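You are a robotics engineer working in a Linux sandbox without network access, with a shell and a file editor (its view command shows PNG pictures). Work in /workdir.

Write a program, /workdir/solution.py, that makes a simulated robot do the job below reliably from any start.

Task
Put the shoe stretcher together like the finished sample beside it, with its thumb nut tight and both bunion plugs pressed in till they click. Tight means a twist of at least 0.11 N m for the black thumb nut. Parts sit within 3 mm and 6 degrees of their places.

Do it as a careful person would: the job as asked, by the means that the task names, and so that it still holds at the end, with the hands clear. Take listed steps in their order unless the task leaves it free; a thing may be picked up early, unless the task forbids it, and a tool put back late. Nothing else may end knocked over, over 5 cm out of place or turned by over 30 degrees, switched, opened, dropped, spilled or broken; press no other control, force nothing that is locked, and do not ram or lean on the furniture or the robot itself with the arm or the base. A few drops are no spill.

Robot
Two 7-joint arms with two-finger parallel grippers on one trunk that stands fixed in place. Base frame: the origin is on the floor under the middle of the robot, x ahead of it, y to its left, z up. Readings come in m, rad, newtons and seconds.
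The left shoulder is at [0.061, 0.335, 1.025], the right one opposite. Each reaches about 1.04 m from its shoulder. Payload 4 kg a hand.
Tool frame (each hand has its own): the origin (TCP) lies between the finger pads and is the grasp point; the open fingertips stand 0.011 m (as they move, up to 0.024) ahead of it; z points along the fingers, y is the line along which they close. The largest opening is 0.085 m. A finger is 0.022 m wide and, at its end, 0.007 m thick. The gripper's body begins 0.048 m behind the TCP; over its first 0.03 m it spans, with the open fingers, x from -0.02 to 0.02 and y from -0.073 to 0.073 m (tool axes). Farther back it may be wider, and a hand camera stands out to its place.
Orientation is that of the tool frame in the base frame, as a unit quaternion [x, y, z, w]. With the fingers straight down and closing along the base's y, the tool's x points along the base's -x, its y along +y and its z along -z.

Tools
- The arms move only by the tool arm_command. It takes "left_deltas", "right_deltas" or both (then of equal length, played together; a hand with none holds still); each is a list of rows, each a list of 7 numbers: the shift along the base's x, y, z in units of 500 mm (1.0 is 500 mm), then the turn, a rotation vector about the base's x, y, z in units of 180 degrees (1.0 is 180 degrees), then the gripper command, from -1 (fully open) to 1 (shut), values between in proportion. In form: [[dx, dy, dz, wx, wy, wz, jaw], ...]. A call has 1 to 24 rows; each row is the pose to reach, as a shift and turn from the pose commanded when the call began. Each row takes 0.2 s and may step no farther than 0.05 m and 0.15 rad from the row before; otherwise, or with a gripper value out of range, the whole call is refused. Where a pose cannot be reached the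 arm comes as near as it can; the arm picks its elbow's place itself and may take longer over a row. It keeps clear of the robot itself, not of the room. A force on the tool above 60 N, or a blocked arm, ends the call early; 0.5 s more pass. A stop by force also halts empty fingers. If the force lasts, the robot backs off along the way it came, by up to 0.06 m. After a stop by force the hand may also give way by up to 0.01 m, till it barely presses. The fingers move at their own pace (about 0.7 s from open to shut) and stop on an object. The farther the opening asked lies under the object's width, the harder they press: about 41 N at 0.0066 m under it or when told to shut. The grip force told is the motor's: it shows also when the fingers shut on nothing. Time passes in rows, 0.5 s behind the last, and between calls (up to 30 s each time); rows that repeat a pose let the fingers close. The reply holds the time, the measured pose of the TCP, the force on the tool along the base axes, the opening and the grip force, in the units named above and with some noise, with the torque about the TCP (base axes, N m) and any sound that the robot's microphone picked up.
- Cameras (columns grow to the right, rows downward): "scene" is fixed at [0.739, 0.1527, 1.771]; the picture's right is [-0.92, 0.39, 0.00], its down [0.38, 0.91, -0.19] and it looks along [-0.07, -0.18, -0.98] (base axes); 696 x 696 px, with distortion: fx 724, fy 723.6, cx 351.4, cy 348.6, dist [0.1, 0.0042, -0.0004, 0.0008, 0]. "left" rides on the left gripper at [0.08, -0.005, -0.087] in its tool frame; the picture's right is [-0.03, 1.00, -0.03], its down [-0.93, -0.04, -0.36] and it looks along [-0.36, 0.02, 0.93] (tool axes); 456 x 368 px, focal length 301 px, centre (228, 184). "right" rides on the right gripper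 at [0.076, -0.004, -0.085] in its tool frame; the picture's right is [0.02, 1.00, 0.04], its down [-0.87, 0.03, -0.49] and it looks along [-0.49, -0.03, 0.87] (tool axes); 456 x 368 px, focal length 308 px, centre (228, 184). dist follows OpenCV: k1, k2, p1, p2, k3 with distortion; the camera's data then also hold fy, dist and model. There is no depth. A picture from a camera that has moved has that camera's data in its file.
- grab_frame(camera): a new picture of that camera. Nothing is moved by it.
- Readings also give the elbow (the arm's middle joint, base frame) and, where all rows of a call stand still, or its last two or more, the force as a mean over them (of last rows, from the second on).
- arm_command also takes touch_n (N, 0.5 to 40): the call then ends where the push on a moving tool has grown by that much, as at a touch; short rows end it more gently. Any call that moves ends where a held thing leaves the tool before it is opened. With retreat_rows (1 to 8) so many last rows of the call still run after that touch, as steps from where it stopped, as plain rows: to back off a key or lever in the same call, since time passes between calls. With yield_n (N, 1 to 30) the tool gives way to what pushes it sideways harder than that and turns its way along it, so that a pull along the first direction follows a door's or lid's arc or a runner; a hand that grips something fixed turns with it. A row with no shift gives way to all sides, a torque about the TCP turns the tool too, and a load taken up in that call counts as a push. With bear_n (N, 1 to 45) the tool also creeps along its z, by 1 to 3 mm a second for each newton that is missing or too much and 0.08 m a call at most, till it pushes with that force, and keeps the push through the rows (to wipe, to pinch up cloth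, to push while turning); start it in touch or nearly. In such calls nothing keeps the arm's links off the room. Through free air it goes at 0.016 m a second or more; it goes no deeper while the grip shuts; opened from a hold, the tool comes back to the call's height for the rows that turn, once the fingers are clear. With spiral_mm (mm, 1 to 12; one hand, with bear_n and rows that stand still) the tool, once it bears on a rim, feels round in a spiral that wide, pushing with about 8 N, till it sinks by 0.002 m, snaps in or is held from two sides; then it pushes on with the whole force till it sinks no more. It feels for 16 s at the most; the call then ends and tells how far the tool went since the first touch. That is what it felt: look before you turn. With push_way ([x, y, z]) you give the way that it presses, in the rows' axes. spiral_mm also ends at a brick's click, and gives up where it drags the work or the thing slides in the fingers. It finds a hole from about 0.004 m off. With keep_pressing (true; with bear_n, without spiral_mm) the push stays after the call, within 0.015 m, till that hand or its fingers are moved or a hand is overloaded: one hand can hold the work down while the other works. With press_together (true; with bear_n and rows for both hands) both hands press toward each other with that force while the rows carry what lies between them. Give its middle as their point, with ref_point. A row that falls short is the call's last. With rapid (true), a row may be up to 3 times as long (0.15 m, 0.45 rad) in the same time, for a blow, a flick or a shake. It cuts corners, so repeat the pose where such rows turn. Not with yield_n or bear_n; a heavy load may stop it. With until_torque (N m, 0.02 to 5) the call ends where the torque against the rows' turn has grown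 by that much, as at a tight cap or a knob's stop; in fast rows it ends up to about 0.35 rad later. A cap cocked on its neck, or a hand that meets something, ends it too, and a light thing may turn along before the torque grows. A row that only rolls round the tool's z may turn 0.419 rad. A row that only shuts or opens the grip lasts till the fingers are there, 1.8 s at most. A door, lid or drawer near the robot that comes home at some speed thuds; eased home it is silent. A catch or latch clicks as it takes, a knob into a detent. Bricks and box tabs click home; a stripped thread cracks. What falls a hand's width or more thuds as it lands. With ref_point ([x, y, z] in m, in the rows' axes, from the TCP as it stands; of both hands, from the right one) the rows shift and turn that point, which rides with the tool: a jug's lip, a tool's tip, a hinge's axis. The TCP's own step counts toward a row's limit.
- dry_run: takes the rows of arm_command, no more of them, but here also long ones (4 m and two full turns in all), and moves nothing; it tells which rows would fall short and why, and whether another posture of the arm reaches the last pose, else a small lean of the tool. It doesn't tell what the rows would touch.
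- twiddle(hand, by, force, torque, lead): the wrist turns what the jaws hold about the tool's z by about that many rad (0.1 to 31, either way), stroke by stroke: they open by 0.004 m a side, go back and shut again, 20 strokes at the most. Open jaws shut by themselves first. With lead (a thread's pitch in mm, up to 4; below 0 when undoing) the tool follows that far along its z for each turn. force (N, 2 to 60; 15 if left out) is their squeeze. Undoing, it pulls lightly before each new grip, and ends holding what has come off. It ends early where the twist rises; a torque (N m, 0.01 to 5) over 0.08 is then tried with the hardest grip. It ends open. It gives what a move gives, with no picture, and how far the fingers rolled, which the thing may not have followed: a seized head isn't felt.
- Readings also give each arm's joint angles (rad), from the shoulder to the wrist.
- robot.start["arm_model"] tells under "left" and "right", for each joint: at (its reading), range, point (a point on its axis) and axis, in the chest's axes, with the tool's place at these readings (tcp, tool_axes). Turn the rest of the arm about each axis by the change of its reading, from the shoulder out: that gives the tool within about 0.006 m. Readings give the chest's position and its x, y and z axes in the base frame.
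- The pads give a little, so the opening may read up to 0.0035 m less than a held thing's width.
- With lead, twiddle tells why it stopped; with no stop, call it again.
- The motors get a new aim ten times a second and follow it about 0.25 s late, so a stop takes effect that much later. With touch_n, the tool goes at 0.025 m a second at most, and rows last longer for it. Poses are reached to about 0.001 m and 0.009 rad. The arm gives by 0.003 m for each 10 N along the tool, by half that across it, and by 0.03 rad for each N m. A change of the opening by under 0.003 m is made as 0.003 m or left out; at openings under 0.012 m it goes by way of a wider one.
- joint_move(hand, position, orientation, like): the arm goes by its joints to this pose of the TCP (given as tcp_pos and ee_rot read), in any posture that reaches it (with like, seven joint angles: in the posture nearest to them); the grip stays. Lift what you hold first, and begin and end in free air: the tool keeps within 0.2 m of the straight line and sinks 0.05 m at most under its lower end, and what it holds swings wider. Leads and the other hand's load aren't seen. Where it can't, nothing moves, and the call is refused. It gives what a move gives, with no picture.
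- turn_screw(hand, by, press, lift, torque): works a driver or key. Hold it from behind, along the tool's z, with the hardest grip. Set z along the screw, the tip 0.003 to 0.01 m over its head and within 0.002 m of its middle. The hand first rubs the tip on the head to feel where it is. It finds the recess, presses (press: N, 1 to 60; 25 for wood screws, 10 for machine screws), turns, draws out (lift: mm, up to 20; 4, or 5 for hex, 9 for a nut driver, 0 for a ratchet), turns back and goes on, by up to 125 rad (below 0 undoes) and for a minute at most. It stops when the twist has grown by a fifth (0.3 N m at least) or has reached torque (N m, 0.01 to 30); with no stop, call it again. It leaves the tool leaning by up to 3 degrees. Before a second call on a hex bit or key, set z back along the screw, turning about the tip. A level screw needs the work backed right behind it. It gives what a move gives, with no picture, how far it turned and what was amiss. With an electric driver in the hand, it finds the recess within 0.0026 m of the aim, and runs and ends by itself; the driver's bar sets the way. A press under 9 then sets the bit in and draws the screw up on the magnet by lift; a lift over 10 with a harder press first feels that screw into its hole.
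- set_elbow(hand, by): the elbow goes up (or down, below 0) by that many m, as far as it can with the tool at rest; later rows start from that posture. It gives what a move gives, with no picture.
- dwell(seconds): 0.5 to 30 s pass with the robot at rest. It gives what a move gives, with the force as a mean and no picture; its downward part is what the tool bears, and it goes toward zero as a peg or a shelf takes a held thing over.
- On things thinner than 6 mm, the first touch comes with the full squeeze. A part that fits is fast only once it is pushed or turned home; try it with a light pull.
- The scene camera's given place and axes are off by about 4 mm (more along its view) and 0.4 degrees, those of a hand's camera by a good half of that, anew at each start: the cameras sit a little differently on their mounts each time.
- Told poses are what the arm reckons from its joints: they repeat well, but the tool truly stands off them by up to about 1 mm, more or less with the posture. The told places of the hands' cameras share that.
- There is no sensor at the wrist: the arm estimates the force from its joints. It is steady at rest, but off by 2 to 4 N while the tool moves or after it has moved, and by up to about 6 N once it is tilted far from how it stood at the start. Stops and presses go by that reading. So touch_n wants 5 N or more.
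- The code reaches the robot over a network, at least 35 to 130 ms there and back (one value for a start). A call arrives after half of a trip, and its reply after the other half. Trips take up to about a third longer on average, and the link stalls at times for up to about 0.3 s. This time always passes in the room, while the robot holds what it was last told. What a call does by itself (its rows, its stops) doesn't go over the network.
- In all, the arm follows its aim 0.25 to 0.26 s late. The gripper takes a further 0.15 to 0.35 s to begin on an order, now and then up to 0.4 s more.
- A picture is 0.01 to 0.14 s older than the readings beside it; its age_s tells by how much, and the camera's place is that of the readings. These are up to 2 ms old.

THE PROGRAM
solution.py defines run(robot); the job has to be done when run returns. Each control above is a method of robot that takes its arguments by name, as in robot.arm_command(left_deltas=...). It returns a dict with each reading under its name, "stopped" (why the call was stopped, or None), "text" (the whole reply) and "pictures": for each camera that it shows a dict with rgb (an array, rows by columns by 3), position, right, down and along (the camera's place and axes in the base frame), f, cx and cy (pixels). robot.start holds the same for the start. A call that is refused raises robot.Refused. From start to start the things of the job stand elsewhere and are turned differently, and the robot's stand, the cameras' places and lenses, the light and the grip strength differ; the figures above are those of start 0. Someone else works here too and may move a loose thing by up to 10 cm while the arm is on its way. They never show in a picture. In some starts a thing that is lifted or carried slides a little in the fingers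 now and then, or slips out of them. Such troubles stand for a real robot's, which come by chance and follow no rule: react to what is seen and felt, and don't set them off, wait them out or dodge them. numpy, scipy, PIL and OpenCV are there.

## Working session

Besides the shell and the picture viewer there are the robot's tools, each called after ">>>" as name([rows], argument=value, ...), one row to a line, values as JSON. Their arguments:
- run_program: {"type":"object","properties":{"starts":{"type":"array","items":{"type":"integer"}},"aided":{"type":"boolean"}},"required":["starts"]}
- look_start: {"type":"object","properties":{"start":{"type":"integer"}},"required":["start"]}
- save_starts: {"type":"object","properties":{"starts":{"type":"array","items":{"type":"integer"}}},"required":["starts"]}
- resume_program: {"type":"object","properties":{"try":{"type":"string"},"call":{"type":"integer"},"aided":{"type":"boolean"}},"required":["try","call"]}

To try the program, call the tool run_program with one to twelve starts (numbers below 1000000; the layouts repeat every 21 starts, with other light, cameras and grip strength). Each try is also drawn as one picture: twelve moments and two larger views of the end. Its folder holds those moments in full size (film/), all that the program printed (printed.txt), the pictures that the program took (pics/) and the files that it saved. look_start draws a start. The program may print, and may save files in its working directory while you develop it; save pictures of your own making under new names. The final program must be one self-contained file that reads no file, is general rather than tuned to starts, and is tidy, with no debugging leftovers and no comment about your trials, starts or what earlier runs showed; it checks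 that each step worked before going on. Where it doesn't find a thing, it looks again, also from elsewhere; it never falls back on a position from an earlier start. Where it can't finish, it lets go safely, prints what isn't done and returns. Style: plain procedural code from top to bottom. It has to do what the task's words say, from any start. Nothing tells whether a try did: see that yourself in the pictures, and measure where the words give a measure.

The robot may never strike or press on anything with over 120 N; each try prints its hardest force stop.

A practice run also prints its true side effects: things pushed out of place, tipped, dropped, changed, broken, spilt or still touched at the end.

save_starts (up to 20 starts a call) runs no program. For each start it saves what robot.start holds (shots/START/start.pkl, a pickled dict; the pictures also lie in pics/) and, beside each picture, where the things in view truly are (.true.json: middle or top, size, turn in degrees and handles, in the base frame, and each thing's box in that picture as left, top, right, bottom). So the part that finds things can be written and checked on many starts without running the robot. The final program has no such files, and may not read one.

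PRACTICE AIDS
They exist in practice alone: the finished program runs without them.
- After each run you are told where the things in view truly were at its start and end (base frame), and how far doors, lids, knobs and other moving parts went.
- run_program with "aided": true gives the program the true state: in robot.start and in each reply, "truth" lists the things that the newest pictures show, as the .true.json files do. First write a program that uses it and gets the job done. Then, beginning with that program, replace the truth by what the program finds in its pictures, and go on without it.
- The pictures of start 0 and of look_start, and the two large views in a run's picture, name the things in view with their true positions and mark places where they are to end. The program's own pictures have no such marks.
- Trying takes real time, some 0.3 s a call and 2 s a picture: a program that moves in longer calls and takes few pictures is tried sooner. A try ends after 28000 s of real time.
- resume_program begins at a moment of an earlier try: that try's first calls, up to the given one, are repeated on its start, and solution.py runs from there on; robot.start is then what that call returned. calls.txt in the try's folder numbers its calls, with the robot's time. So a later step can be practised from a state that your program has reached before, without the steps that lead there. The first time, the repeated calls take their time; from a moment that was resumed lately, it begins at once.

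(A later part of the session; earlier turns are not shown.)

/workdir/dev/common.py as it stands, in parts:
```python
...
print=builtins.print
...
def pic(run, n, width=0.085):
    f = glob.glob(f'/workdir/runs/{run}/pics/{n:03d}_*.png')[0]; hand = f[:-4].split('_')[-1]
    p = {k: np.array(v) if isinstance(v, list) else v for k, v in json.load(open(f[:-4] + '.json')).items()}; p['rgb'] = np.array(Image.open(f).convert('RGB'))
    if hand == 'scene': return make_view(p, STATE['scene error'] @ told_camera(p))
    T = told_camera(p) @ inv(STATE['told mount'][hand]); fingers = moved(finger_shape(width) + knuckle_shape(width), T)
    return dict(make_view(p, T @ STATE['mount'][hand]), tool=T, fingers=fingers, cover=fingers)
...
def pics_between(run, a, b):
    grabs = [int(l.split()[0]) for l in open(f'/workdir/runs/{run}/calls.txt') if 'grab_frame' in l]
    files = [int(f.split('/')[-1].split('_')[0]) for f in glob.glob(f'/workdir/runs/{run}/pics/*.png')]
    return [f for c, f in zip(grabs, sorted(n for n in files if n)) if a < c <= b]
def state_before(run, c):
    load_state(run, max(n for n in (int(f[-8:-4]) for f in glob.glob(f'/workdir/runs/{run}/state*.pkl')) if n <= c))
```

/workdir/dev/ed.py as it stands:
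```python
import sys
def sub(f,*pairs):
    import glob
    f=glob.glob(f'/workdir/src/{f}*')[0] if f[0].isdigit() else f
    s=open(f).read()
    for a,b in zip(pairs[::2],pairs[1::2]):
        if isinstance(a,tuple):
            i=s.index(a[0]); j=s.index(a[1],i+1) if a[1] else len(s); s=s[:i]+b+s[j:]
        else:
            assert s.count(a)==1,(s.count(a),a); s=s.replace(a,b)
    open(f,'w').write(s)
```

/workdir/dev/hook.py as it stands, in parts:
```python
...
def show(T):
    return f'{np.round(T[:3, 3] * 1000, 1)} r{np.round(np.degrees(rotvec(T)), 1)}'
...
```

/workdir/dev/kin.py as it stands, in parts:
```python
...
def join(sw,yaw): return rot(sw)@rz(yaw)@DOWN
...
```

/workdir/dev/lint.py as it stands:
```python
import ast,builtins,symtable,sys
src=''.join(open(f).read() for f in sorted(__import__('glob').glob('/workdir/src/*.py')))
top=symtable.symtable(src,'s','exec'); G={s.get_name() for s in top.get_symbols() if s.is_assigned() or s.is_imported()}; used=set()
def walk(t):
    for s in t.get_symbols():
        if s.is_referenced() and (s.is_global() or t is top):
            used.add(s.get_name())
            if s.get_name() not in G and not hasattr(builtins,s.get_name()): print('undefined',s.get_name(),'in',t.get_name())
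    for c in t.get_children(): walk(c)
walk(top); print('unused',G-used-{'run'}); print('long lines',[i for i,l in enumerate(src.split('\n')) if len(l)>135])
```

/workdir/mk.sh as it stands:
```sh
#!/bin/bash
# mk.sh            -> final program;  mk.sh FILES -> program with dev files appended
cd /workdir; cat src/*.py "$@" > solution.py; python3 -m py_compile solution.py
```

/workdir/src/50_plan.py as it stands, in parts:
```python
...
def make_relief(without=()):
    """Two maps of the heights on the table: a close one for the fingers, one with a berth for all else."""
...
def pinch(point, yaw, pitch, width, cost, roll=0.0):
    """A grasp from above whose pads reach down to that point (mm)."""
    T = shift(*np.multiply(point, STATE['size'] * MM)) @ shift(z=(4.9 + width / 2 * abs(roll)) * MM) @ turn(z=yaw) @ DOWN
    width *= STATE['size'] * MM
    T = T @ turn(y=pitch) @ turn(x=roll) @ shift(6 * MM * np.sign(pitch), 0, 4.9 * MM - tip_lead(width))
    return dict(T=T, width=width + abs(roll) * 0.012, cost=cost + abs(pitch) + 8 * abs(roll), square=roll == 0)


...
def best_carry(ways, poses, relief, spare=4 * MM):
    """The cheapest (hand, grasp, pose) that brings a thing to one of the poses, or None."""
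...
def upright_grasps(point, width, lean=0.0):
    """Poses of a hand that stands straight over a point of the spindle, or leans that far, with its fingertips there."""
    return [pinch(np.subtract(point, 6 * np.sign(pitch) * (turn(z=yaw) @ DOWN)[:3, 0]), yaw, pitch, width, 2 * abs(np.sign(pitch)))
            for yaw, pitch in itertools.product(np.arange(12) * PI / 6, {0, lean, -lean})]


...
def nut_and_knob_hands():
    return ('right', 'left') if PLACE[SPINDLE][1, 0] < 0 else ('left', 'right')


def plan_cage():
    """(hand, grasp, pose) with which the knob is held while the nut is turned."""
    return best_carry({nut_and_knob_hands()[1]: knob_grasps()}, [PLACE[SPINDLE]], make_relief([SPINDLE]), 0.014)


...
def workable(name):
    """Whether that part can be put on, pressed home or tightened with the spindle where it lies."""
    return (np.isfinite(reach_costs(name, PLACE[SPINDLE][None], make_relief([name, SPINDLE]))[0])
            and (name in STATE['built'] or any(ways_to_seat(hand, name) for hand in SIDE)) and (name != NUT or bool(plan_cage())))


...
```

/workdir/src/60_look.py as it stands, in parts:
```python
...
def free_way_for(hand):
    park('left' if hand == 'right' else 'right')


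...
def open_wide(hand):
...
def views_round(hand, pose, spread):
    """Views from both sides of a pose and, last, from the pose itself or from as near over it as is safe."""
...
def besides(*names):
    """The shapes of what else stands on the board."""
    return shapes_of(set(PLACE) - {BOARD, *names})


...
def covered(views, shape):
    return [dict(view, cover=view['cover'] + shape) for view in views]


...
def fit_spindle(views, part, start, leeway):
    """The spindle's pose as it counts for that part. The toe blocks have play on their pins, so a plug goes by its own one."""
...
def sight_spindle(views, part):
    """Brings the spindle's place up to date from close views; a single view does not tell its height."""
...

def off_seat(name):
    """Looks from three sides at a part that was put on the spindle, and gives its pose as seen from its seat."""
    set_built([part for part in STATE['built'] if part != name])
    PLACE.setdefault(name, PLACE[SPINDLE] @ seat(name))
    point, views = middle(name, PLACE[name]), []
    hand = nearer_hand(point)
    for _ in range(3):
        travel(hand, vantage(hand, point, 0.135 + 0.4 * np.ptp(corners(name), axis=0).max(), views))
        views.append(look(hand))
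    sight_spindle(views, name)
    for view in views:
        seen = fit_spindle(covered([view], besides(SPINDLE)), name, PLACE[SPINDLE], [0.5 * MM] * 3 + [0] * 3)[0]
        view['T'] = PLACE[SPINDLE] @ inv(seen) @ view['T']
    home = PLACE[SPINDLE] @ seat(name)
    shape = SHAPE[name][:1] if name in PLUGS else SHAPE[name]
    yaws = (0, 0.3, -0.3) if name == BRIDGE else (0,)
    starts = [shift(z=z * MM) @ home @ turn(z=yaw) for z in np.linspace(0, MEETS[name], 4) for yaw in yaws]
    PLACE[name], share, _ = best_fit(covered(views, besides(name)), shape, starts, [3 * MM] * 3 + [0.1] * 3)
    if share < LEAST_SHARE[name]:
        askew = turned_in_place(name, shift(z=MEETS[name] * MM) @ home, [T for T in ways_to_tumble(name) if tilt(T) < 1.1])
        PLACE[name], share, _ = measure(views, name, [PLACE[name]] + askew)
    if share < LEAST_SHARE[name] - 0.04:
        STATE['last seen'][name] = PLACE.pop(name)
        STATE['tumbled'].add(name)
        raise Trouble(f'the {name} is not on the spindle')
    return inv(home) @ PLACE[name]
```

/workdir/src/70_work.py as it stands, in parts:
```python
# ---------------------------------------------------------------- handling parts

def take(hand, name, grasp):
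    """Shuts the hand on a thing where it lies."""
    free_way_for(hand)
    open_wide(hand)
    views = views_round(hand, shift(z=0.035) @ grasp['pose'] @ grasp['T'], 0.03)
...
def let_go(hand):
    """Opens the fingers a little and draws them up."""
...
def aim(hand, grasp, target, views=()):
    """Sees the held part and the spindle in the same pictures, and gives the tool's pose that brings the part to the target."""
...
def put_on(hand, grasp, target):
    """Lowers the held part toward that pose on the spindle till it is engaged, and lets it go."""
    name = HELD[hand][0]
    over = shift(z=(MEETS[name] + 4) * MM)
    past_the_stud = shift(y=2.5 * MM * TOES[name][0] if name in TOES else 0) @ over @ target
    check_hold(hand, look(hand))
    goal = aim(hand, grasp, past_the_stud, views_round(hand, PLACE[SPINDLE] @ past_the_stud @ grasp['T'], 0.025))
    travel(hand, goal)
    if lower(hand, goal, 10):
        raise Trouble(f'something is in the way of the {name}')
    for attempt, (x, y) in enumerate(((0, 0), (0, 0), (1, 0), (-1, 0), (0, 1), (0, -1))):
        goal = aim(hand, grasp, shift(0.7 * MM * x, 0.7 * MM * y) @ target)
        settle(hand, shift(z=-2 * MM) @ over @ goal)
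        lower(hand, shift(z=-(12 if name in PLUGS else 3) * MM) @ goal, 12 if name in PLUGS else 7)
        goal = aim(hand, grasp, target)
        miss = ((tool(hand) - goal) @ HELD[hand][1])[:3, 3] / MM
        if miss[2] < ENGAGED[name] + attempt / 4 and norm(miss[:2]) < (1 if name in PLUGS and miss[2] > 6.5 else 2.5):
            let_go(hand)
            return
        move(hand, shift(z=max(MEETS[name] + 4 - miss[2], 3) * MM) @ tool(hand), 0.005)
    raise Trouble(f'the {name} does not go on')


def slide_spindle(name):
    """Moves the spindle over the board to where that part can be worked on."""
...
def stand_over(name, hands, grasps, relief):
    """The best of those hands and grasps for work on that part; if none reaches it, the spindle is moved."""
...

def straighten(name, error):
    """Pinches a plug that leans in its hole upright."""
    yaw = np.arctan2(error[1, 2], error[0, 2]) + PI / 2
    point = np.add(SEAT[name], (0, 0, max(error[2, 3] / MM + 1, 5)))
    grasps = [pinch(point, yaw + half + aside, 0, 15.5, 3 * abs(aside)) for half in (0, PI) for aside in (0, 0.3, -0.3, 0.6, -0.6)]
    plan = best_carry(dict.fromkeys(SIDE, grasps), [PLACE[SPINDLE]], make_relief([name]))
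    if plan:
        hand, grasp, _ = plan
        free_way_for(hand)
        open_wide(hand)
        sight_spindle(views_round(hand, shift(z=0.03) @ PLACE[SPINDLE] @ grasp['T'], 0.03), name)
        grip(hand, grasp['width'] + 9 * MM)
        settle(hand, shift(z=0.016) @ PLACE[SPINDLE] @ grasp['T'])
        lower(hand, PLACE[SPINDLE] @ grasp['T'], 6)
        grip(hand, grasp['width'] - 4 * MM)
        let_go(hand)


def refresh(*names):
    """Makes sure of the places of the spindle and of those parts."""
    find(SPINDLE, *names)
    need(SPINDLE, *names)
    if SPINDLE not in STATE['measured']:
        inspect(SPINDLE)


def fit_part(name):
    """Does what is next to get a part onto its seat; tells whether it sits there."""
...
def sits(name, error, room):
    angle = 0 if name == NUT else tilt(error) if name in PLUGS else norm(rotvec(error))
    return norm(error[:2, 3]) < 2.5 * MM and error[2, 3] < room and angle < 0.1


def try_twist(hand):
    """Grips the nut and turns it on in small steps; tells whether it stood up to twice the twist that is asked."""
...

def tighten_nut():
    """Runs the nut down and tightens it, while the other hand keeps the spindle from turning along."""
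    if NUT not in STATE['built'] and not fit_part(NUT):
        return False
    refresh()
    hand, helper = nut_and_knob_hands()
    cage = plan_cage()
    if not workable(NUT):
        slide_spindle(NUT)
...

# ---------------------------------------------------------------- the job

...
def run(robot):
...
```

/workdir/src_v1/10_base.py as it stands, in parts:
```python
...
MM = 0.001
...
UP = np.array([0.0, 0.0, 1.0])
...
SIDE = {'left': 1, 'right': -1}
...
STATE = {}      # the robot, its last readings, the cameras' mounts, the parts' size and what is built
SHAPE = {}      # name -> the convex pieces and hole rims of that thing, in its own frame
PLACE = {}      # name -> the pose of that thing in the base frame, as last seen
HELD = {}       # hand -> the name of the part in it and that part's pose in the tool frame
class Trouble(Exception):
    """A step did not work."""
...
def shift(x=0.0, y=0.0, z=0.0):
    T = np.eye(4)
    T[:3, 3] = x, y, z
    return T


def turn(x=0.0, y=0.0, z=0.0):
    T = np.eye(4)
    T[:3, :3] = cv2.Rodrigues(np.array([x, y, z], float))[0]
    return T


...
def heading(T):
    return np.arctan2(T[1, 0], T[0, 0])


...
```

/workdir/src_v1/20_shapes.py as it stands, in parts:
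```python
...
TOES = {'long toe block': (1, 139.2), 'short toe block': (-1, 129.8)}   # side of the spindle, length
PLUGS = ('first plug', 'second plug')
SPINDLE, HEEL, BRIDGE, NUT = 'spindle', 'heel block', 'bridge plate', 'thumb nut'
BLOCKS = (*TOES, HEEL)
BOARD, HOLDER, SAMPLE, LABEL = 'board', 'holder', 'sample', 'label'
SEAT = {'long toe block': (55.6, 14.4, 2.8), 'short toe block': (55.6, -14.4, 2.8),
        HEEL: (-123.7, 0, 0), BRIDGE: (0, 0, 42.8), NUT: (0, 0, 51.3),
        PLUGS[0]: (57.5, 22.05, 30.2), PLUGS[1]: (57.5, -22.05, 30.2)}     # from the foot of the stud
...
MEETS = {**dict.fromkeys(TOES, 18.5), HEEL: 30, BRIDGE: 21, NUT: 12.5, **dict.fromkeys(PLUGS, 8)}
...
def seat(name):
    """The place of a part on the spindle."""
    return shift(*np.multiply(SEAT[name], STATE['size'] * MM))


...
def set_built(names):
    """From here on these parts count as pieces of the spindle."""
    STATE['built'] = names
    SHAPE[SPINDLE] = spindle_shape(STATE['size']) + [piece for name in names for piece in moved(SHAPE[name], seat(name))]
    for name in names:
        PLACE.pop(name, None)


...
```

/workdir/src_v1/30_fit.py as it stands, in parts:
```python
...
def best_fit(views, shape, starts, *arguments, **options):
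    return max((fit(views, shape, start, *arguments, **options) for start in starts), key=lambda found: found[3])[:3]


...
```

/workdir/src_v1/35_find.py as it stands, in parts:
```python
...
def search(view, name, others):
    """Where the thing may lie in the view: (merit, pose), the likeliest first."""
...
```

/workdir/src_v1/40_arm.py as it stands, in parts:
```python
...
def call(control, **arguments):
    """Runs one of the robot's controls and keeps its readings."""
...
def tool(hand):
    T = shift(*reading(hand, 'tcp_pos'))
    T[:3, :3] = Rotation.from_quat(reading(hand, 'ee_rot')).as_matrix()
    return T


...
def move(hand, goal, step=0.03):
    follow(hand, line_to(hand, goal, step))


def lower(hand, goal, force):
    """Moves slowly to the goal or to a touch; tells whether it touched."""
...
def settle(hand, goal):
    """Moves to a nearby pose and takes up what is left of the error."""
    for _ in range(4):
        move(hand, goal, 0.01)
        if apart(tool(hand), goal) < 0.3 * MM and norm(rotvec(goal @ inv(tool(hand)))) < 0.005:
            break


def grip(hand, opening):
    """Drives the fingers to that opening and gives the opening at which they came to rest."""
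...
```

View /workdir/v/b.png

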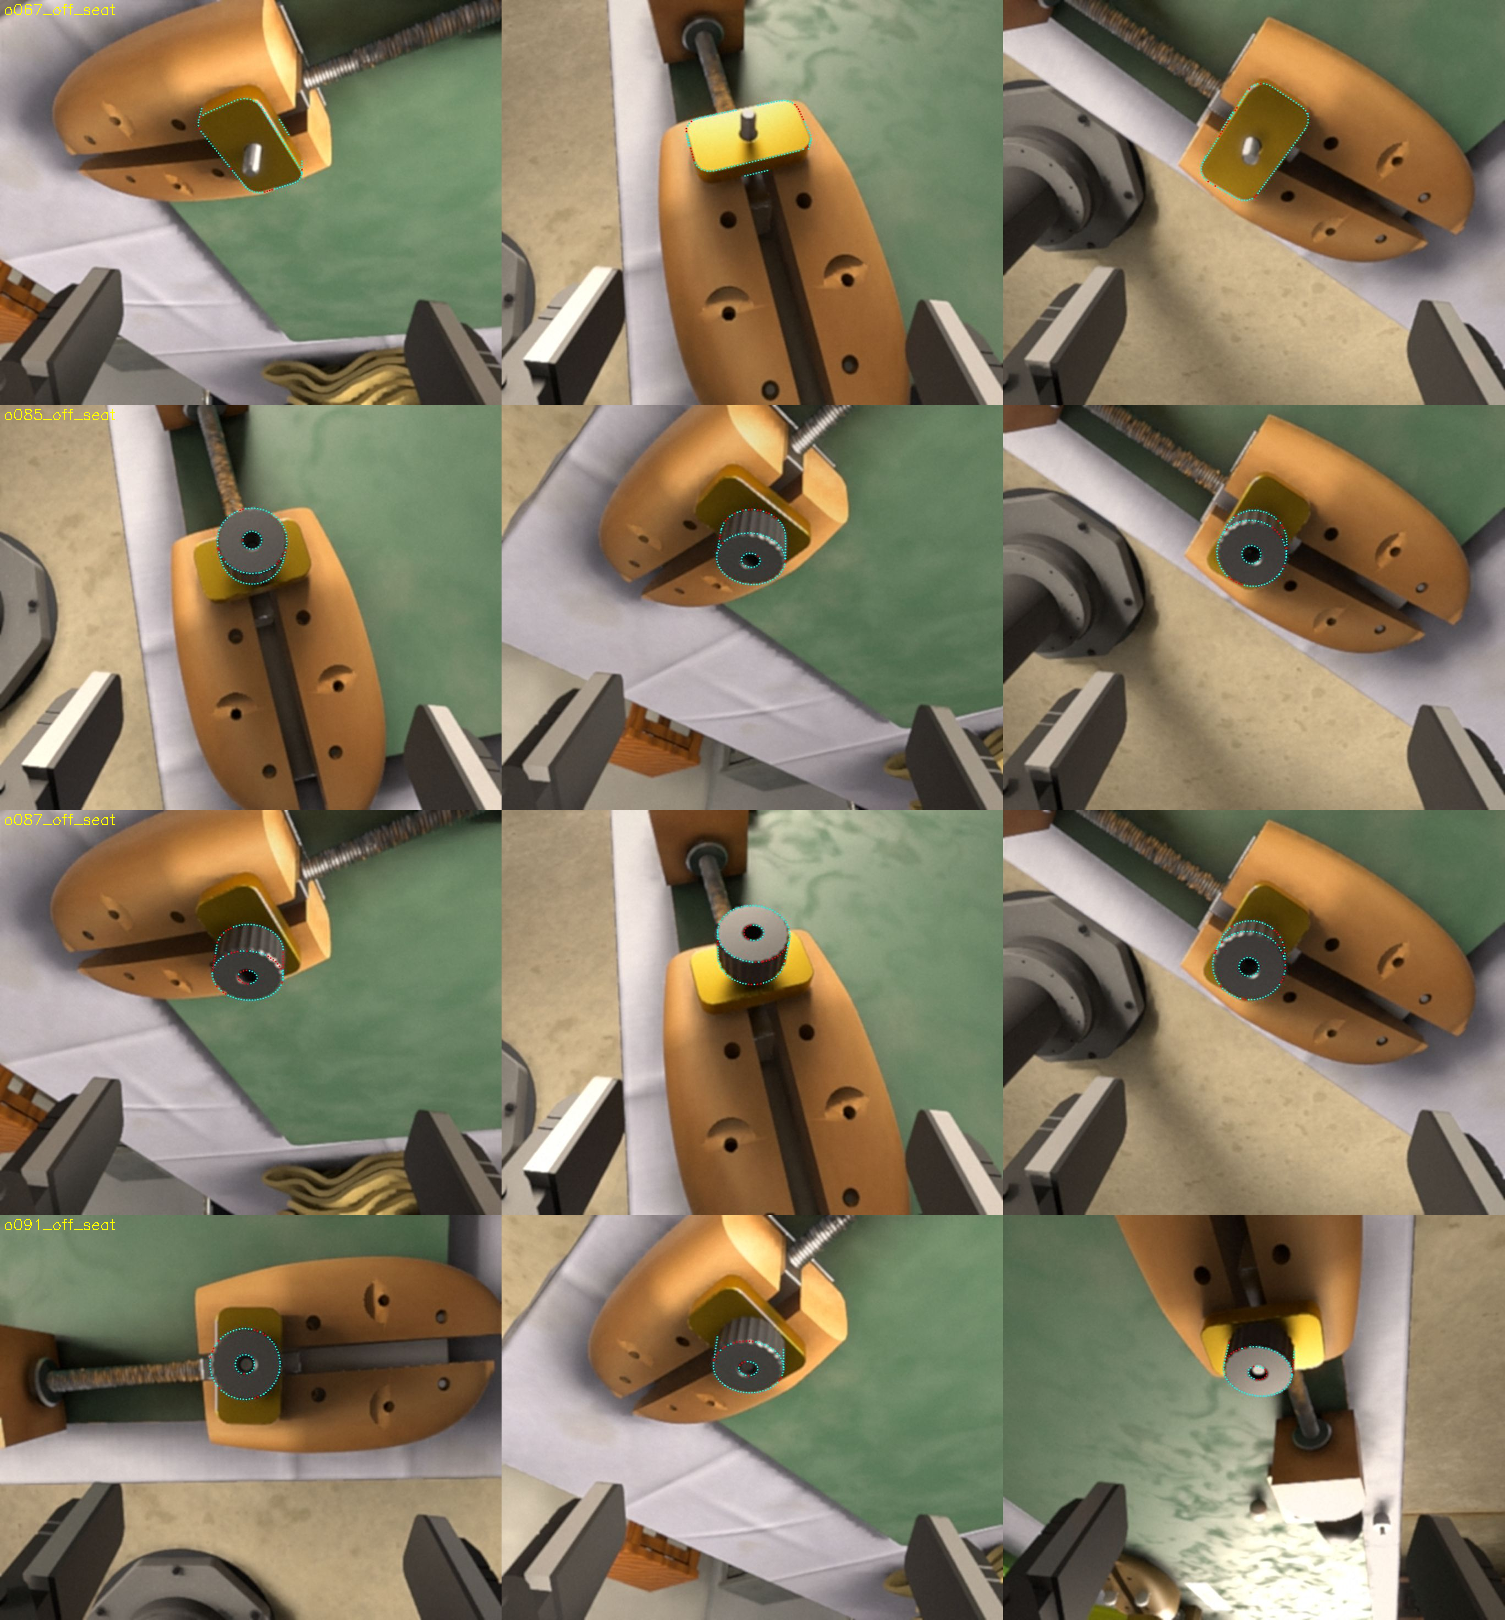

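View /workdir/v/a.png

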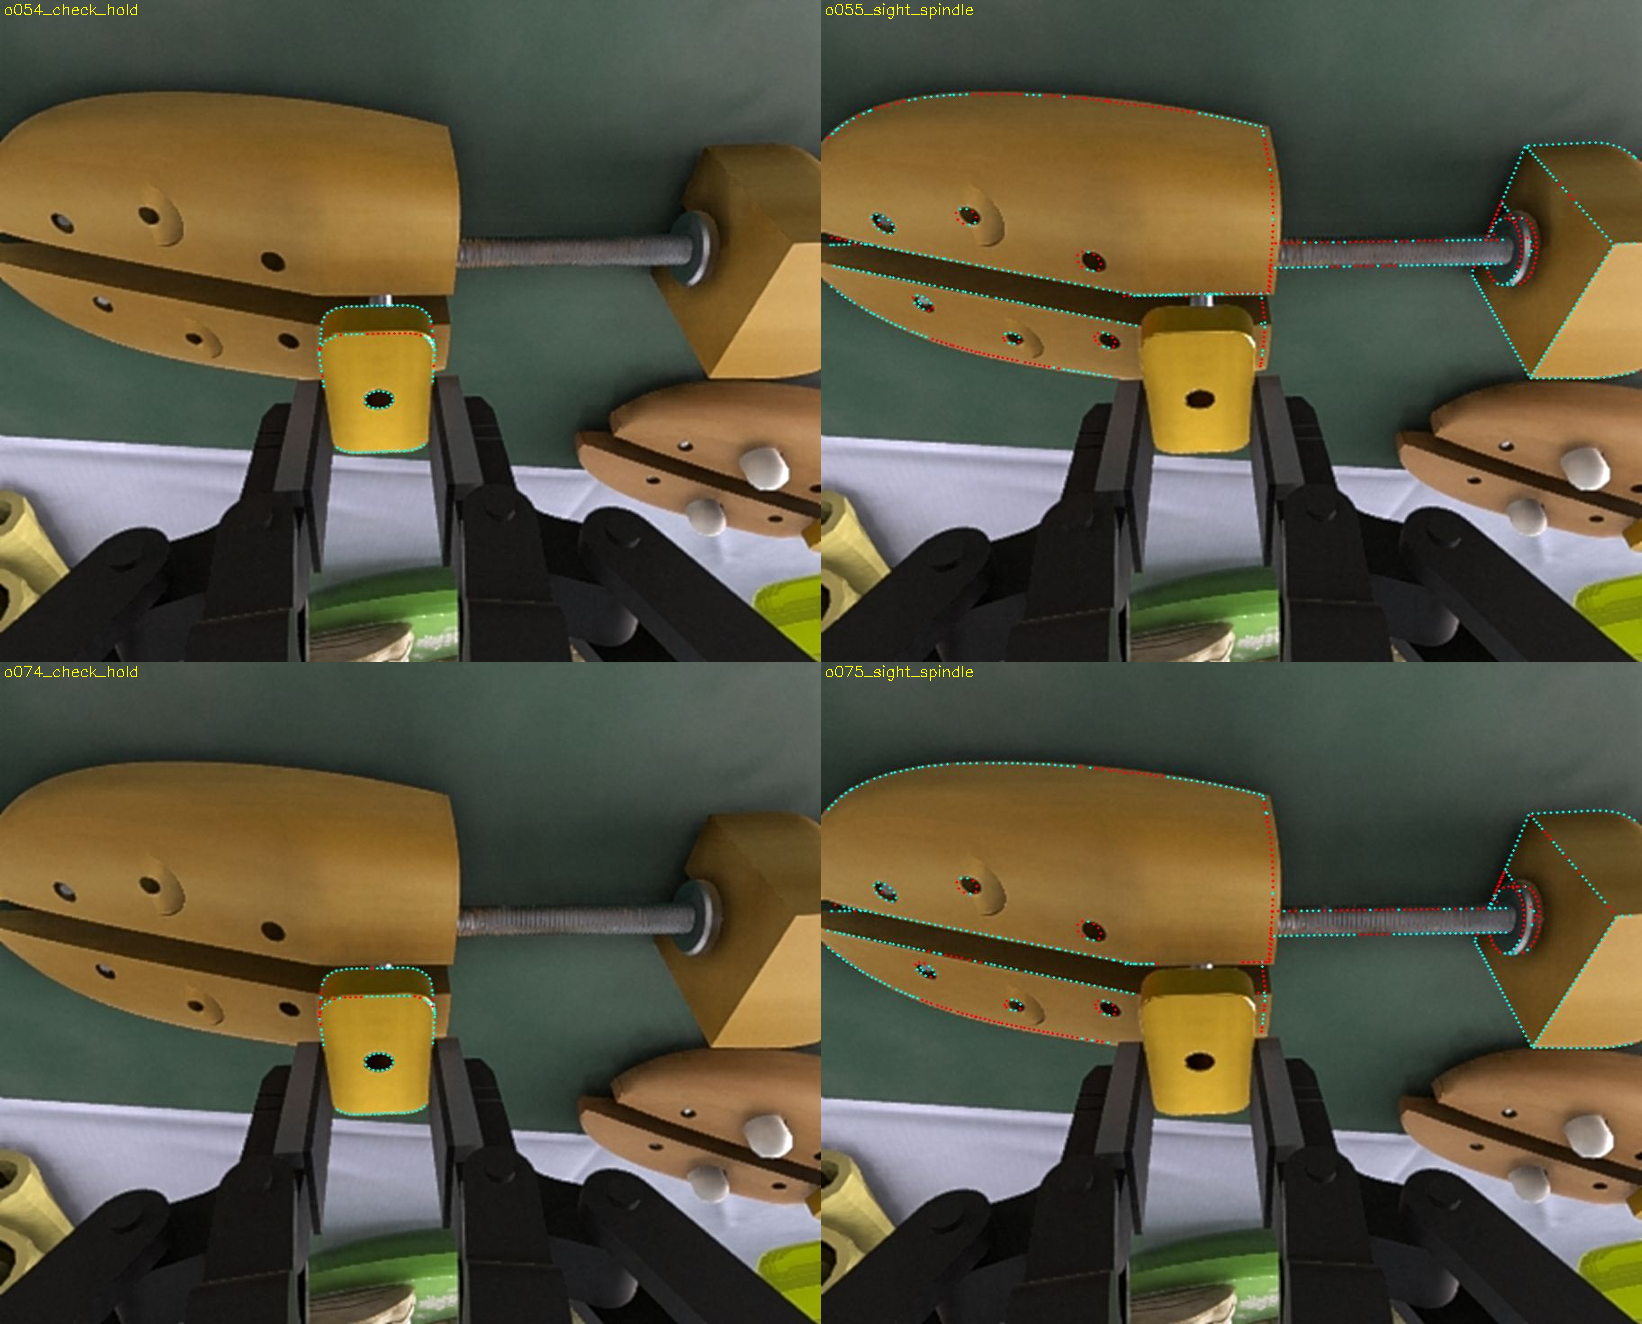

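```bash
cd /workdir; grep -n "ENGAGED\|^LET_GO\|^MEETS\|^SEAT\|^TIGHT" -A1 src/20_shapes.py src/10_base.py | head -20; cat > /tmp/e.py <<'E'
exec(open('dev/ed.py').read())
sub('70', '''# ---------------------------------------------------------------- handling parts
''', '''# ---------------------------------------------------------------- handling parts

# Where a part is tried, one place after the other, in mm from where its seat is seen.
FEELING = [(0, 0), (0, 0), (0.7, 0), (-0.7, 0), (0, 0.7), (0, -0.7), (1.1, 1.1), (-1.1, -1.1), (1.1, -1.1), (-1.1, 1.1)]

''', '''enumerate(((0, 0), (0, 0), (1, 0), (-1, 0), (0, 1), (0, -1))):
        goal = aim(hand, grasp, shift(0.7 * MM * x, 0.7 * MM * y) @ target)''', '''enumerate(FEELING):
        goal = aim(hand, grasp, shift(x * MM, y * MM) @ target)''',
'''        lower(hand, shift(z=-(12 if name in PLUGS else 3) * MM) @ goal, 12 if name in PLUGS else 7)
''', '''        force = 12 if name in PLUGS or attempt > 0 and name not in BLOCKS else 7
        lower(hand, shift(z=-(12 if name in PLUGS else 3) * MM) @ goal, force)
''', "ENGAGED[name] + attempt / 4 and", "ENGAGED[name] + min(attempt, 5) / 4 and",
('def straighten(', 'def refresh('), '''def pinch_in_place(name, grasps, turned=0.0):
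    """Shuts a hand on a part where it sits on the spindle, turns it back if it is turned by that angle, and lets go."""
    plan = best_carry(dict.fromkeys(SIDE, grasps), [PLACE[SPINDLE]], make_relief([name]))
    if plan:
        hand, grasp, _ = plan
        free_way_for(hand)
        open_wide(hand)
        sight_spindle(views_round(hand, shift(z=0.03) @ PLACE[SPINDLE] @ grasp['T'], 0.03), name)
        goal = PLACE[SPINDLE] @ turn(z=turned) @ grasp['T']
        grip(hand, grasp['width'] + 9 * MM)
        settle(hand, shift(z=0.016) @ goal)
        lower(hand, goal, 6)
        grip(hand, grasp['width'] - 4 * MM)
        if turned:
            move(hand, PLACE[SPINDLE] @ turn(z=-turned) @ inv(PLACE[SPINDLE]) @ tool(hand))
        let_go(hand)


def straighten(name, error):
    """Pinches a plug that leans in its hole upright."""
    yaw = np.arctan2(error[1, 2], error[0, 2]) + PI / 2
    point = np.add(SEAT[name], (0, 0, max(error[2, 3] / MM + 1, 5)))
    pinch_in_place(name, [pinch(point, yaw + half + aside, 0, 15.5, 3 * abs(aside))
                          for half in (0, PI) for aside in (0, 0.3, -0.3, 0.6, -0.6)])


''',
('def tighten_nut(', '# ---------------------------------------------------------------- the job'), '''def recheck(name):
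    """Looks anew at a part that is on the spindle, and gives its pose as seen from its seat."""
    built = STATE['built']
    error = off_seat(name)
    set_built(built)
    return error


def close_in_on_nut():
    """Sets one hand round the nut, and the other round the knob to keep the spindle from turning along. Gives both."""
    hand, helper = nut_and_knob_hands()
    if not workable(NUT):
        slide_spindle(NUT)
        raise Trouble(f'the {NUT} was out of reach')
    cage, grasp = plan_cage()[1], stand_over(NUT, [hand], upright_grasps(SEAT[NUT] + 2 * UP, 24.7), None)[1]
    proud = max(recheck(NUT)[2, 3], 0)
    free_way_for(helper)
    open_wide(helper)
    sight_spindle(views_round(helper, shift(z=0.05) @ PLACE[SPINDLE] @ cage['T'], 0.03), NUT)
    grip(helper, cage['width'] + 0.012)
    move(helper, shift(z=0.05) @ PLACE[SPINDLE] @ cage['T'])
    if lower(helper, PLACE[SPINDLE] @ cage['T'], 8):
        raise Trouble('something is in the way at the knob')
    grip(helper, cage['width'] + 1.5 * MM)
    open_wide(hand)
    sight_spindle(views_round(hand, shift(z=proud + 0.03) @ PLACE[SPINDLE] @ grasp['T'], 0.025), NUT)
    goal = shift(z=proud) @ PLACE[SPINDLE] @ grasp['T']
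    grip(hand, grasp['width'] + 0.011)
    settle(hand, shift(z=0.015) @ goal)
    if lower(hand, goal, 8):
        raise Trouble('something is in the way at the nut')
    return hand, helper


def run_nut_down():
    """Turns the nut till it stops; tells whether it is tight and down on the bridge plate."""
    hand, helper = close_in_on_nut()
    for _ in range(4):
        if 'stopped' in call('twiddle', hand=hand, by=31, lead=1.0, torque=0.3)['text']:
            break
    tight = try_twist(hand)
    let_go(hand)
    let_go(helper)
    return sits(NUT, recheck(NUT), 2.3 * MM) and tight


def square_bridge(turned):
    """Eases the nut, and turns the bridge plate back by that angle."""
    hand, helper = close_in_on_nut()
    call('twiddle', hand=hand, by=-2, lead=-1.0, force=40, torque=0.6)
    let_go(hand)
    let_go(helper)
    built = STATE['built']
    set_built([part for part in built if part != BRIDGE])
    ends = [pinch(SEAT[BRIDGE] + 3 * UP, yaw, pitch, 44, 0) for yaw in (0, PI) for pitch in (0, 0.3, -0.3)]
    pinch_in_place(BRIDGE, ends, turned)
    set_built(built)


def tighten_nut():
    """Tightens the nut, and sets the bridge plate straight again if it has turned along; tells whether both are right."""
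    if NUT not in STATE['built'] and not fit_part(NUT):
        return False
    set_built([*TOES, HEEL, BRIDGE, NUT])
    refresh()
    for allowed in (0.065, 0.08, 0.095):
        if not run_nut_down():
            return False
        turned = heading(recheck(BRIDGE))
        if abs(turned) < allowed:
            return True
        print(f'The {BRIDGE} stands {np.degrees(abs(turned)):.0f} degrees askew.')
        square_bridge(turned)
    return False


''')
E
python /tmp/e.py; ./mk.sh; python dev/lint.py; grep -n "def heading" -A4 src/10_base.py
cat > /tmp/t.py <<'E'
exec(open('/workdir/dev/common.py').read())
import os
from multiprocessing import Pool
def one(run):
    L=open(f'/workdir/runs/{run}/dev.txt').read()
    b=int(re.search(r'fit_part\(first plug\) #(\d+)',L).group(1))
    a=int(re.findall(r'off_seat\(thumb nut\) #(\d+)',L)[-1])
    state_before(run,b)
    ns=pics_between(run,a,b+1)[:3]
    views=[pic(run,n) for n in ns]; name=BRIDGE
    set_built([p for p in STATE['built'] if p!=name]); PLACE[name]=PLACE[SPINDLE]@seat(name)
    sight_spindle(views,name)
    for view in views:
        seen = fit_spindle(covered([view], besides(SPINDLE)), name, PLACE[SPINDLE], [0.5 * MM] * 3 + [0] * 3)[0]
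        view['T'] = PLACE[SPINDLE] @ inv(seen) @ view['T']
    home = PLACE[SPINDLE] @ seat(name)
    starts = [shift(z=z * MM) @ home @ turn(z=yaw) for z in np.linspace(0, MEETS[name], 4) for yaw in (0,.3,-.3)]
    T, share, _ = best_fit(covered(views, besides(name)), SHAPE[name], starts, [3 * MM] * 3 + [0.1] * 3)
    return f'{run[9:]} {len(ns)} {show(inv(home)@T)} {share:.2f}'
runs=sorted(os.path.basename(d) for d in glob.glob('/workdir/runs/03[01]_*'))
with Pool(4) as p: print('\n'.join(p.map(one,runs)))
E
OMP_NUM_THREADS=1 python /tmp/t.py
```

```text
src/20_shapes.py:12:SEAT = {'long toe block': (55.6, 14.4, 2.8), 'short toe block': (55.6, -14.4, 2.8),
src/20_shapes.py-13-        HEEL: (-123.7, 0, 0), BRIDGE: (0, 0, 42.8), NUT: (0, 0, 51.3),
--
src/20_shapes.py:17:MEETS = {**dict.fromkeys(TOES, 18.5), HEEL: 30, BRIDGE: 21, NUT: 12.5, **dict.fromkeys(PLUGS, 8)}
src/20_shapes.py:18:ENGAGED = {**dict.fromkeys(TOES, 15.5), HEEL: 5, BRIDGE: 5, NUT: 9, **dict.fromkeys(PLUGS, 9.5)}
src/20_shapes.py:19:LET_GO = {**dict.fromkeys(TOES, 14.5), HEEL: 3, BRIDGE: 3, NUT: 8, **dict.fromkeys(PLUGS, 6)}
src/20_shapes.py-20-
--
src/10_base.py:20:TIGHT = 0.11    # N m
src/10_base.py-21-
unused set()
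long lines []
73:def heading(T):
74-    return np.arctan2(T[1, 0], T[0, 0])
75-
76-
77-def apart(A, B):
300006 3 [0.3 0.5 1.1] r[ 1.  -1.   0.4] 0.70
300007 3 [-0.4 -0.4  1. ] r[-0.4 -0.3 -0.1] 0.73
300008 3 [-0.5 -0.  -0.1] r[-2.1 -0.4  1.9] 0.74
300009 3 [ 0.2 -0.7 -0.2] r[-0.9  0.3 -0.3] 0.91
300010 3 [ 0.3 -0.9  0.2] r[-1.1 -0.7 -5. ] 0.81
300011 3 [ 0.8 -0.1  0.3] r[ 0.4 -0.4 -0.5] 0.79
300012 3 [0.4 0.2 0.5] r[-0.2 -0.2 -0.2] 0.84
300013 3 [ 0.4 -0.2  0.2] r[-0.6 -0.4 -0.8] 0.83
300014 3 [ 0.5  0.1 -0.1] r[ 0.4  1.9 -0.6] 0.74
300017 3 [-0.4  0.5  0.3] r[ 0.4  0.6 -0. ] 0.90
300038 3 [-0.1  0.4  0.3] r[-1.8 -1.7  1.7] 0.61
300059 3 [ 0.3  0.2 -0.1] r[-1.5 -1.4 -0.3] 0.78
300015 3 [ 0.4 -0.3  0.7] r[-0.2 -0.4  0.7] 0.74
300016 3 [-0.1 -0.2  1.1] r[-0.4  0.6 -0.3] 0.74
300018 3 [ 0.2 -0.   0.2] r[-1.3 -1.1  0.9] 0.89
300019 3 [-0.1  0.9  0.2] r[-0.2  0.1 -1.8] 0.86
300020 3 [0.  0.3 0.2] r[-0.  -0.6  0.7] 0.82
300021 3 [ 0.5 -0.   0.5] r[-0.5 -0.4  0.5] 0.91
300022 3 [0.3 0.7 1.1] r[ 1.9 -0.5  0.3] 0.65
300023 3 [-0.1  0.4  0.4] r[-0.   0.  -0.9] 0.74
300024 3 [ 0.6 -0.7  0.6] r[-1.   0.2  0.6] 0.84
300025 3 [-0.3 -0.   0.7] r[ 0.8 -0.5 -0.6] 0.77
300026 3 [0.5 0.3 0.2] r[-0.6 -0.3  0. ] 0.90
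300031 3 [ 0.2  0.7 -0. ] r[-1.1 -0.5  0.3] 0.90
```

```bash
cd /workdir; cat > /tmp/e.py <<'E'
exec(open('dev/ed.py').read())
sub('60', '''def off_seat(name):
    """Looks from three sides at a part that was put on the spindle, and gives its pose as seen from its seat."""
''', '''def views_of_seat(name):
    """Views from three sides of a part that was put on the spindle, each lined up with the rest of the work."""
''', '''        view['T'] = PLACE[SPINDLE] @ inv(seen) @ view['T']
    home =''', '''        view['T'] = PLACE[SPINDLE] @ inv(seen) @ view['T']
    return views


def off_seat(name):
    """Looks at a part that was put on the spindle, and gives its pose as seen from its seat."""
    views = views_of_seat(name)
    home =''', '''    return inv(home) @ PLACE[name]
''', '''    return inv(home) @ PLACE[name]


def nut_off_seat():
    error = off_seat(NUT)
    set_built(STATE['built'] + [NUT])
    return error


def bridge_angle():
    """Looks how far the bridge plate stands turned under the nut."""
    views = views_of_seat(BRIDGE)
    starts = [PLACE[SPINDLE] @ seat(BRIDGE) @ turn(z=yaw) for yaw in np.arange(-8, 8) * PI / 16]
    T = best_fit(covered(views, besides(BRIDGE)), SHAPE[BRIDGE], starts, [MM] * 3 + [0.02, 0.02, 0.1])[0]
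    set_built(STATE['built'] + [BRIDGE])
    return heading(inv(PLACE[SPINDLE]) @ T)
''')
sub('70', ('def recheck(', 'def close_in_on_nut('), '', 'max(recheck(NUT)[2, 3], 0)', 'max(nut_off_seat()[2, 3], 0)',
'sits(NUT, recheck(NUT),', 'sits(NUT, nut_off_seat(),', 'heading(recheck(BRIDGE))', 'bridge_angle()',
'''    built = STATE['built']
    set_built([part for part in built if part != BRIDGE])
''', '''    set_built([part for part in STATE['built'] if part != BRIDGE])
''', '''    pinch_in_place(BRIDGE, ends, turned)
    set_built(built)
''', '''    pinch_in_place(BRIDGE, ends, turned)
    set_built(STATE['built'] + [BRIDGE])
''')
E
python /tmp/e.py; ./mk.sh; python dev/lint.py
sed -i 's/    starts = \[shift(z=z \* MM).*/    starts = [home @ turn(z=yaw) for yaw in np.arange(-8,8)*PI\/16]/; s/\[3 \* MM\] \* 3 + \[0.1\] \* 3/[MM] * 3 + [0.02, 0.02, 0.1]/' /tmp/t.py; OMP_NUM_THREADS=1 python /tmp/t.py | sed 's/.*r\[//' | tr '\n' ';'
cat > dev/askew.py <<'E'

# ---- test: the bridge goes on askew and off-centre
_put_on = put_on
def put_on(hand, grasp, target):
    if HELD[hand][0] == BRIDGE:
        k = int(abs(PLACE[BOARD][1, 3]) * 1e6) % 4
        target = shift(*[(1.4e-3, 0), (-1e-3, -1e-3), (0, 1.4e-3), (1.2e-3, -1.2e-3)][k]) @ target @ turn(z=[-0.12, 0.13, -0.25, -0.09][k]); print('  TEST', k)
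    return _put_on(hand, grasp, target)
_sits = sits
def sits(name, error, room):
    return _sits(name, shift(*error[:3, 3]) if name == BRIDGE else error, room)
E
./mk.sh dev/hook.py dev/trace.py dev/askew.py
```

```text
unused set()
long lines []
 0.7 -0.4 -0.8] 0.70;-0.2  0.   0.1] 0.76;-0.   0.1  0.6] 0.70;-0.5  0.1 -0.2] 0.91;-0.4 -0.2 -5. ] 0.79; 0.1 -0.1 -0.2] 0.82;-0.2 -0.  -0.2] 0.85;-0.3 -0.1 -0.8] 0.84; 0.3  0.6 -0.3] 0.78; 0.2  0.2 -0.1] 0.92;-0.1 -0.  -0.1] 0.64;-1.  -0.7 -0.2] 0.76;-0.1 -0.1  0.8] 0.75;-0.2  0.2 -0.3] 0.74; 0.1 -0.  -0.2] 0.89;-0.2 -0.2 -1. ] 0.83;-0.1 -0.2  0.6] 0.81;-0.1 -0.1  0. ] 0.92; 0.5 -0.1  0.8] 0.64; 0.1 -0.3 -1.7] 0.75;0.2 0.1 1. ] 0.85; 0.2 -0.1 -0.4] 0.75;-0.4 -0.  -0.3] 0.90;-0.5 -0.2  0.4] 0.91;
```

>>> run_program(starts=[300022,300010,300011,300019,300025,300013])

```text
start 300022: the program ran to its end; ended at 1512 s after 746 calls; force stops 0; side effects: none; picture: runs/032_start300022/film.png
truly, at the start (base frame, m): stretcher spindle middle [0.689, 0.086, 0.762], turned -75.0 degrees; long toe block middle [0.651, -0.169, 0.751], turned -13.0 degrees; short toe block middle [0.772, -0.161, 0.751], turned 71.0 degrees; brass bridge plate middle [0.558, 0.209, 0.735], turned -155.0 degrees; heel block middle [0.619, 0.294, 0.755], turned 11.0 degrees; black thumb nut middle [0.515, 0.165, 0.738], turned -144.0 degrees; white bunion plug middle [0.499, 0.064, 0.727], turned 30.0 degrees; white bunion plug middle [0.611, -0.033, 0.739], turned -145.0 degrees; stretcher work board middle [0.673, 0.113, 0.73], turned -84.0 degrees
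truly, at the end (base frame, m): stretcher spindle middle [0.67, -0.061, 0.762], turned -86.0 degrees; long toe block middle [0.702, -0.168, 0.754], turned -86.0 degrees; short toe block middle [0.655, -0.167, 0.754], turned -86.0 degrees; brass bridge plate middle [0.675, -0.121, 0.778], turned 94.0 degrees; heel block middle [0.665, -0.001, 0.755], turned -86.0 degrees; black thumb nut middle [0.675, -0.121, 0.789], turned -83.0 degrees; white bunion plug middle [0.658, -0.178, 0.765], turned -112.0 degrees; white bunion plug middle [0.7, -0.175, 0.766], turned -171.0 degrees
truly, parts that move: white left trainer tongue turns from 0 (shut) to 150 (open) degrees: 143.5 at the start, 143.5 to 143.5 on the way, 143.5 at the end
The shoe stretcher is put together.
END calls 746 clock 1511.5 real 1574

start 300010: the program ran to its end; ended at 1975 s after 969 calls; force stops 0; side effects: none; picture: runs/032_start300010/film.png
truly, at the start (base frame, m): stretcher spindle middle [0.678, -0.086, 0.757], turned -87.0 degrees; long toe block middle [0.768, -0.145, 0.745], turned -86.0 degrees; short toe block middle [0.886, -0.145, 0.745], turned 52.0 degrees; brass bridge plate middle [0.66, 0.272, 0.729], turned -26.0 degrees; heel block middle [0.685, 0.35, 0.75], turned 117.0 degrees; black thumb nut middle [0.614, 0.236, 0.72], turned 45.0 degrees; white bunion plug middle [0.627, 0.115, 0.724], turned 175.0 degrees; white bunion plug middle [0.728, 0.075, 0.733], turned -44.0 degrees
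truly, at the end (base frame, m): stretcher spindle middle [0.702, -0.097, 0.757], turned -76.0 degrees; long toe block middle [0.753, -0.201, 0.749], turned -76.0 degrees; short toe block middle [0.704, -0.209, 0.749], turned -76.0 degrees; brass bridge plate middle [0.717, -0.158, 0.774], turned -76.0 degrees; heel block middle [0.687, -0.036, 0.75], turned -77.0 degrees; black thumb nut middle [0.717, -0.158, 0.785], turned 11.0 degrees; white bunion plug middle [0.709, -0.22, 0.759], turned -147.0 degrees; white bunion plug middle [0.752, -0.208, 0.76], turned -147.0 degrees
truly, parts that move: white left trainer tongue turns from 0 (shut) to 150 (open) degrees: 133.1 at the start, 133.1 to 133.1 on the way, 133.1 at the end
long toe block: the long toe block has been moved
short toe block: the short toe block has slipped out of the right hand
short toe block: the short toe block has slipped out of the right hand
heel block: the heel block has slipped out of the left hand
The shoe stretcher is put together.
END calls 966 clock 1974.7 real 2139

start 300011: the program ran to its end; ended at 1328 s after 635 calls; force stops 0; side effects: none; picture: runs/032_start300011/film.png
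truly, at the start (base frame, m): stretcher spindle middle [0.723, -0.017, 0.753], turned -95.0 degrees; long toe block middle [0.767, -0.287, 0.741], turned 76.0 degrees; short toe block middle [0.657, -0.277, 0.741], turned -75.0 degrees; brass bridge plate middle [0.606, 0.139, 0.726], turned -7.0 degrees; heel block middle [0.69, 0.201, 0.746], turned 144.0 degrees; black thumb nut middle [0.54, -0.023, 0.723], turned -165.0 degrees; white bunion plug middle [0.601, -0.04, 0.734], turned 51.0 degrees; white bunion plug middle [0.565, -0.179, 0.729], turned 171.0 degrees; stretcher work board middle [0.716, 0.014, 0.72], turned -91.0 degrees; finished sample stretcher middle [0.839, 0.203, 0.754], turned -91.0 degrees
truly, at the end (base frame, m): stretcher spindle middle [0.721, -0.017, 0.753], turned -96.0 degrees; long toe block middle [0.733, -0.13, 0.745], turned -96.0 degrees; short toe block middle [0.685, -0.121, 0.745], turned -96.0 degrees; brass bridge plate middle [0.714, -0.077, 0.769], turned -97.0 degrees; heel block middle [0.727, 0.043, 0.746], turned -97.0 degrees; black thumb nut middle [0.714, -0.078, 0.78], turned 125.0 degrees; white bunion plug middle [0.687, -0.132, 0.756], turned 33.0 degrees; white bunion plug middle [0.73, -0.137, 0.755], turned -148.0 degrees
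truly, parts that move: white left trainer tongue turns from 0 (shut) to 150 (open) degrees: 142.9 at the start, 142.9 to 142.9 on the way, 142.9 at the end
The shoe stretcher is put together.
END calls 635 clock 1327.8 real 1412

start 300019: the program ran to its end; ended at 1546 s after 746 calls; force stops 0; side effects: none; picture: runs/032_start300019/film.png
truly, at the start (base frame, m): stretcher spindle middle [0.684, 0.067, 0.764], turned -98.0 degrees; long toe block middle [0.652, -0.172, 0.752], turned 91.0 degrees; short toe block middle [0.751, -0.179, 0.752], turned 45.0 degrees; brass bridge plate middle [0.57, 0.198, 0.737], turned 179.0 degrees; heel block middle [0.587, 0.4, 0.757], turned 94.0 degrees; black thumb nut middle [0.529, 0.113, 0.739], turned -75.0 degrees; white bunion plug middle [0.6, 0.044, 0.74], turned -79.0 degrees; white bunion plug middle [0.552, -0.02, 0.74], turned 139.0 degrees; stretcher work board middle [0.693, 0.083, 0.732], turned -86.0 degrees; finished sample stretcher middle [0.799, 0.279, 0.765], turned -86.0 degrees
truly, at the end (base frame, m): stretcher spindle middle [0.686, 0.069, 0.764], turned -99.0 degrees; long toe block middle [0.693, -0.043, 0.756], turned -99.0 degrees; short toe block middle [0.647, -0.032, 0.756], turned -99.0 degrees; brass bridge plate middle [0.677, 0.008, 0.78], turned -98.0 degrees; heel block middle [0.695, 0.128, 0.757], turned -99.0 degrees; black thumb nut middle [0.677, 0.009, 0.791], turned 156.0 degrees; white bunion plug middle [0.69, -0.049, 0.767], turned -87.0 degrees; white bunion plug middle [0.648, -0.043, 0.767], turned -28.0 degrees
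truly, parts that move: white left trainer tongue turns from 0 (shut) to 150 (open) degrees: 108.6 at the start, 108.6 to 108.6 on the way, 108.6 at the end
long toe block: the fingers missed the long toe block and shut to 22.0 mm
The shoe stretcher is put together.
END calls 746 clock 1545.7 real 1578

start 300025: the program ran to its end; ended at 1365 s after 668 calls; force stops 0; side effects: none; picture: runs/032_start300025/film.png
truly, at the start (base frame, m): stretcher spindle middle [0.666, -0.103, 0.769], turned -89.0 degrees; long toe block middle [0.674, -0.363, 0.757], turned 160.0 degrees; short toe block middle [0.551, -0.366, 0.757], turned 101.0 degrees; brass bridge plate middle [0.558, 0.038, 0.742], turned -174.0 degrees; heel block middle [0.607, 0.156, 0.762], turned -177.0 degrees; black thumb nut middle [0.526, -0.076, 0.744], turned 1.0 degrees; white bunion plug middle [0.468, -0.111, 0.734], turned 122.0 degrees; white bunion plug middle [0.458, -0.211, 0.734], turned 71.0 degrees; stretcher work board middle [0.661, -0.092, 0.737], turned -96.0 degrees; finished sample stretcher middle [0.798, 0.084, 0.77], turned -96.0 degrees
truly, at the end (base frame, m): stretcher spindle middle [0.664, -0.102, 0.769], turned -90.0 degrees; long toe block middle [0.687, -0.212, 0.761], turned -90.0 degrees; short toe block middle [0.64, -0.208, 0.761], turned -91.0 degrees; brass bridge plate middle [0.663, -0.163, 0.785], turned 90.0 degrees; heel block middle [0.664, -0.042, 0.762], turned -90.0 degrees; black thumb nut middle [0.664, -0.163, 0.796], turned -45.0 degrees; white bunion plug middle [0.685, -0.219, 0.772], turned -100.0 degrees; white bunion plug middle [0.642, -0.219, 0.772], turned -101.0 degrees
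truly, parts that move: white left trainer tongue turns from 0 (shut) to 150 (open) degrees: 114.5 at the start, 114.5 to 114.5 on the way, 114.5 at the end
long toe block: the long toe block has been moved
The shoe stretcher is put together.
END calls 668 clock 1365.1 real 1407

start 300013: the program ran to its end; ended at 1495 s after 695 calls; force stops 0; side effects: none; picture: runs/032_start300013/film.png
truly, at the start (base frame, m): stretcher spindle middle [0.697, -0.071, 0.754], turned -100.0 degrees; long toe block middle [0.596, -0.347, 0.742], turned 91.0 degrees; short toe block middle [0.707, -0.338, 0.742], turned -107.0 degrees; brass bridge plate middle [0.587, 0.072, 0.727], turned 173.0 degrees; heel block middle [0.595, 0.165, 0.747], turned 100.0 degrees; black thumb nut middle [0.536, 0.042, 0.729], turned -32.0 degrees; white bunion plug middle [0.571, -0.075, 0.73], turned -60.0 degrees; white bunion plug middle [0.496, -0.199, 0.719], turned 106.0 degrees; stretcher work board middle [0.686, -0.066, 0.722], turned -95.0 degrees; finished sample stretcher middle [0.82, 0.113, 0.755], turned -95.0 degrees
truly, at the end (base frame, m): stretcher spindle middle [0.695, -0.07, 0.754], turned -100.0 degrees; long toe block middle [0.699, -0.183, 0.746], turned -100.0 degrees; short toe block middle [0.653, -0.17, 0.746], turned -101.0 degrees; brass bridge plate middle [0.685, -0.129, 0.77], turned 80.0 degrees; heel block middle [0.706, -0.01, 0.747], turned -100.0 degrees; black thumb nut middle [0.685, -0.13, 0.781], turned 60.0 degrees; white bunion plug middle [0.696, -0.19, 0.757], turned -156.0 degrees; white bunion plug middle [0.653, -0.182, 0.757], turned -116.0 degrees
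truly, parts that move: white left trainer tongue turns from 0 (shut) to 150 (open) degrees: 146.7 at the start, 146.7 to 146.7 on the way, 146.7 at the end
The shoe stretcher is put together.
END calls 695 clock 1494.9 real 1552
```

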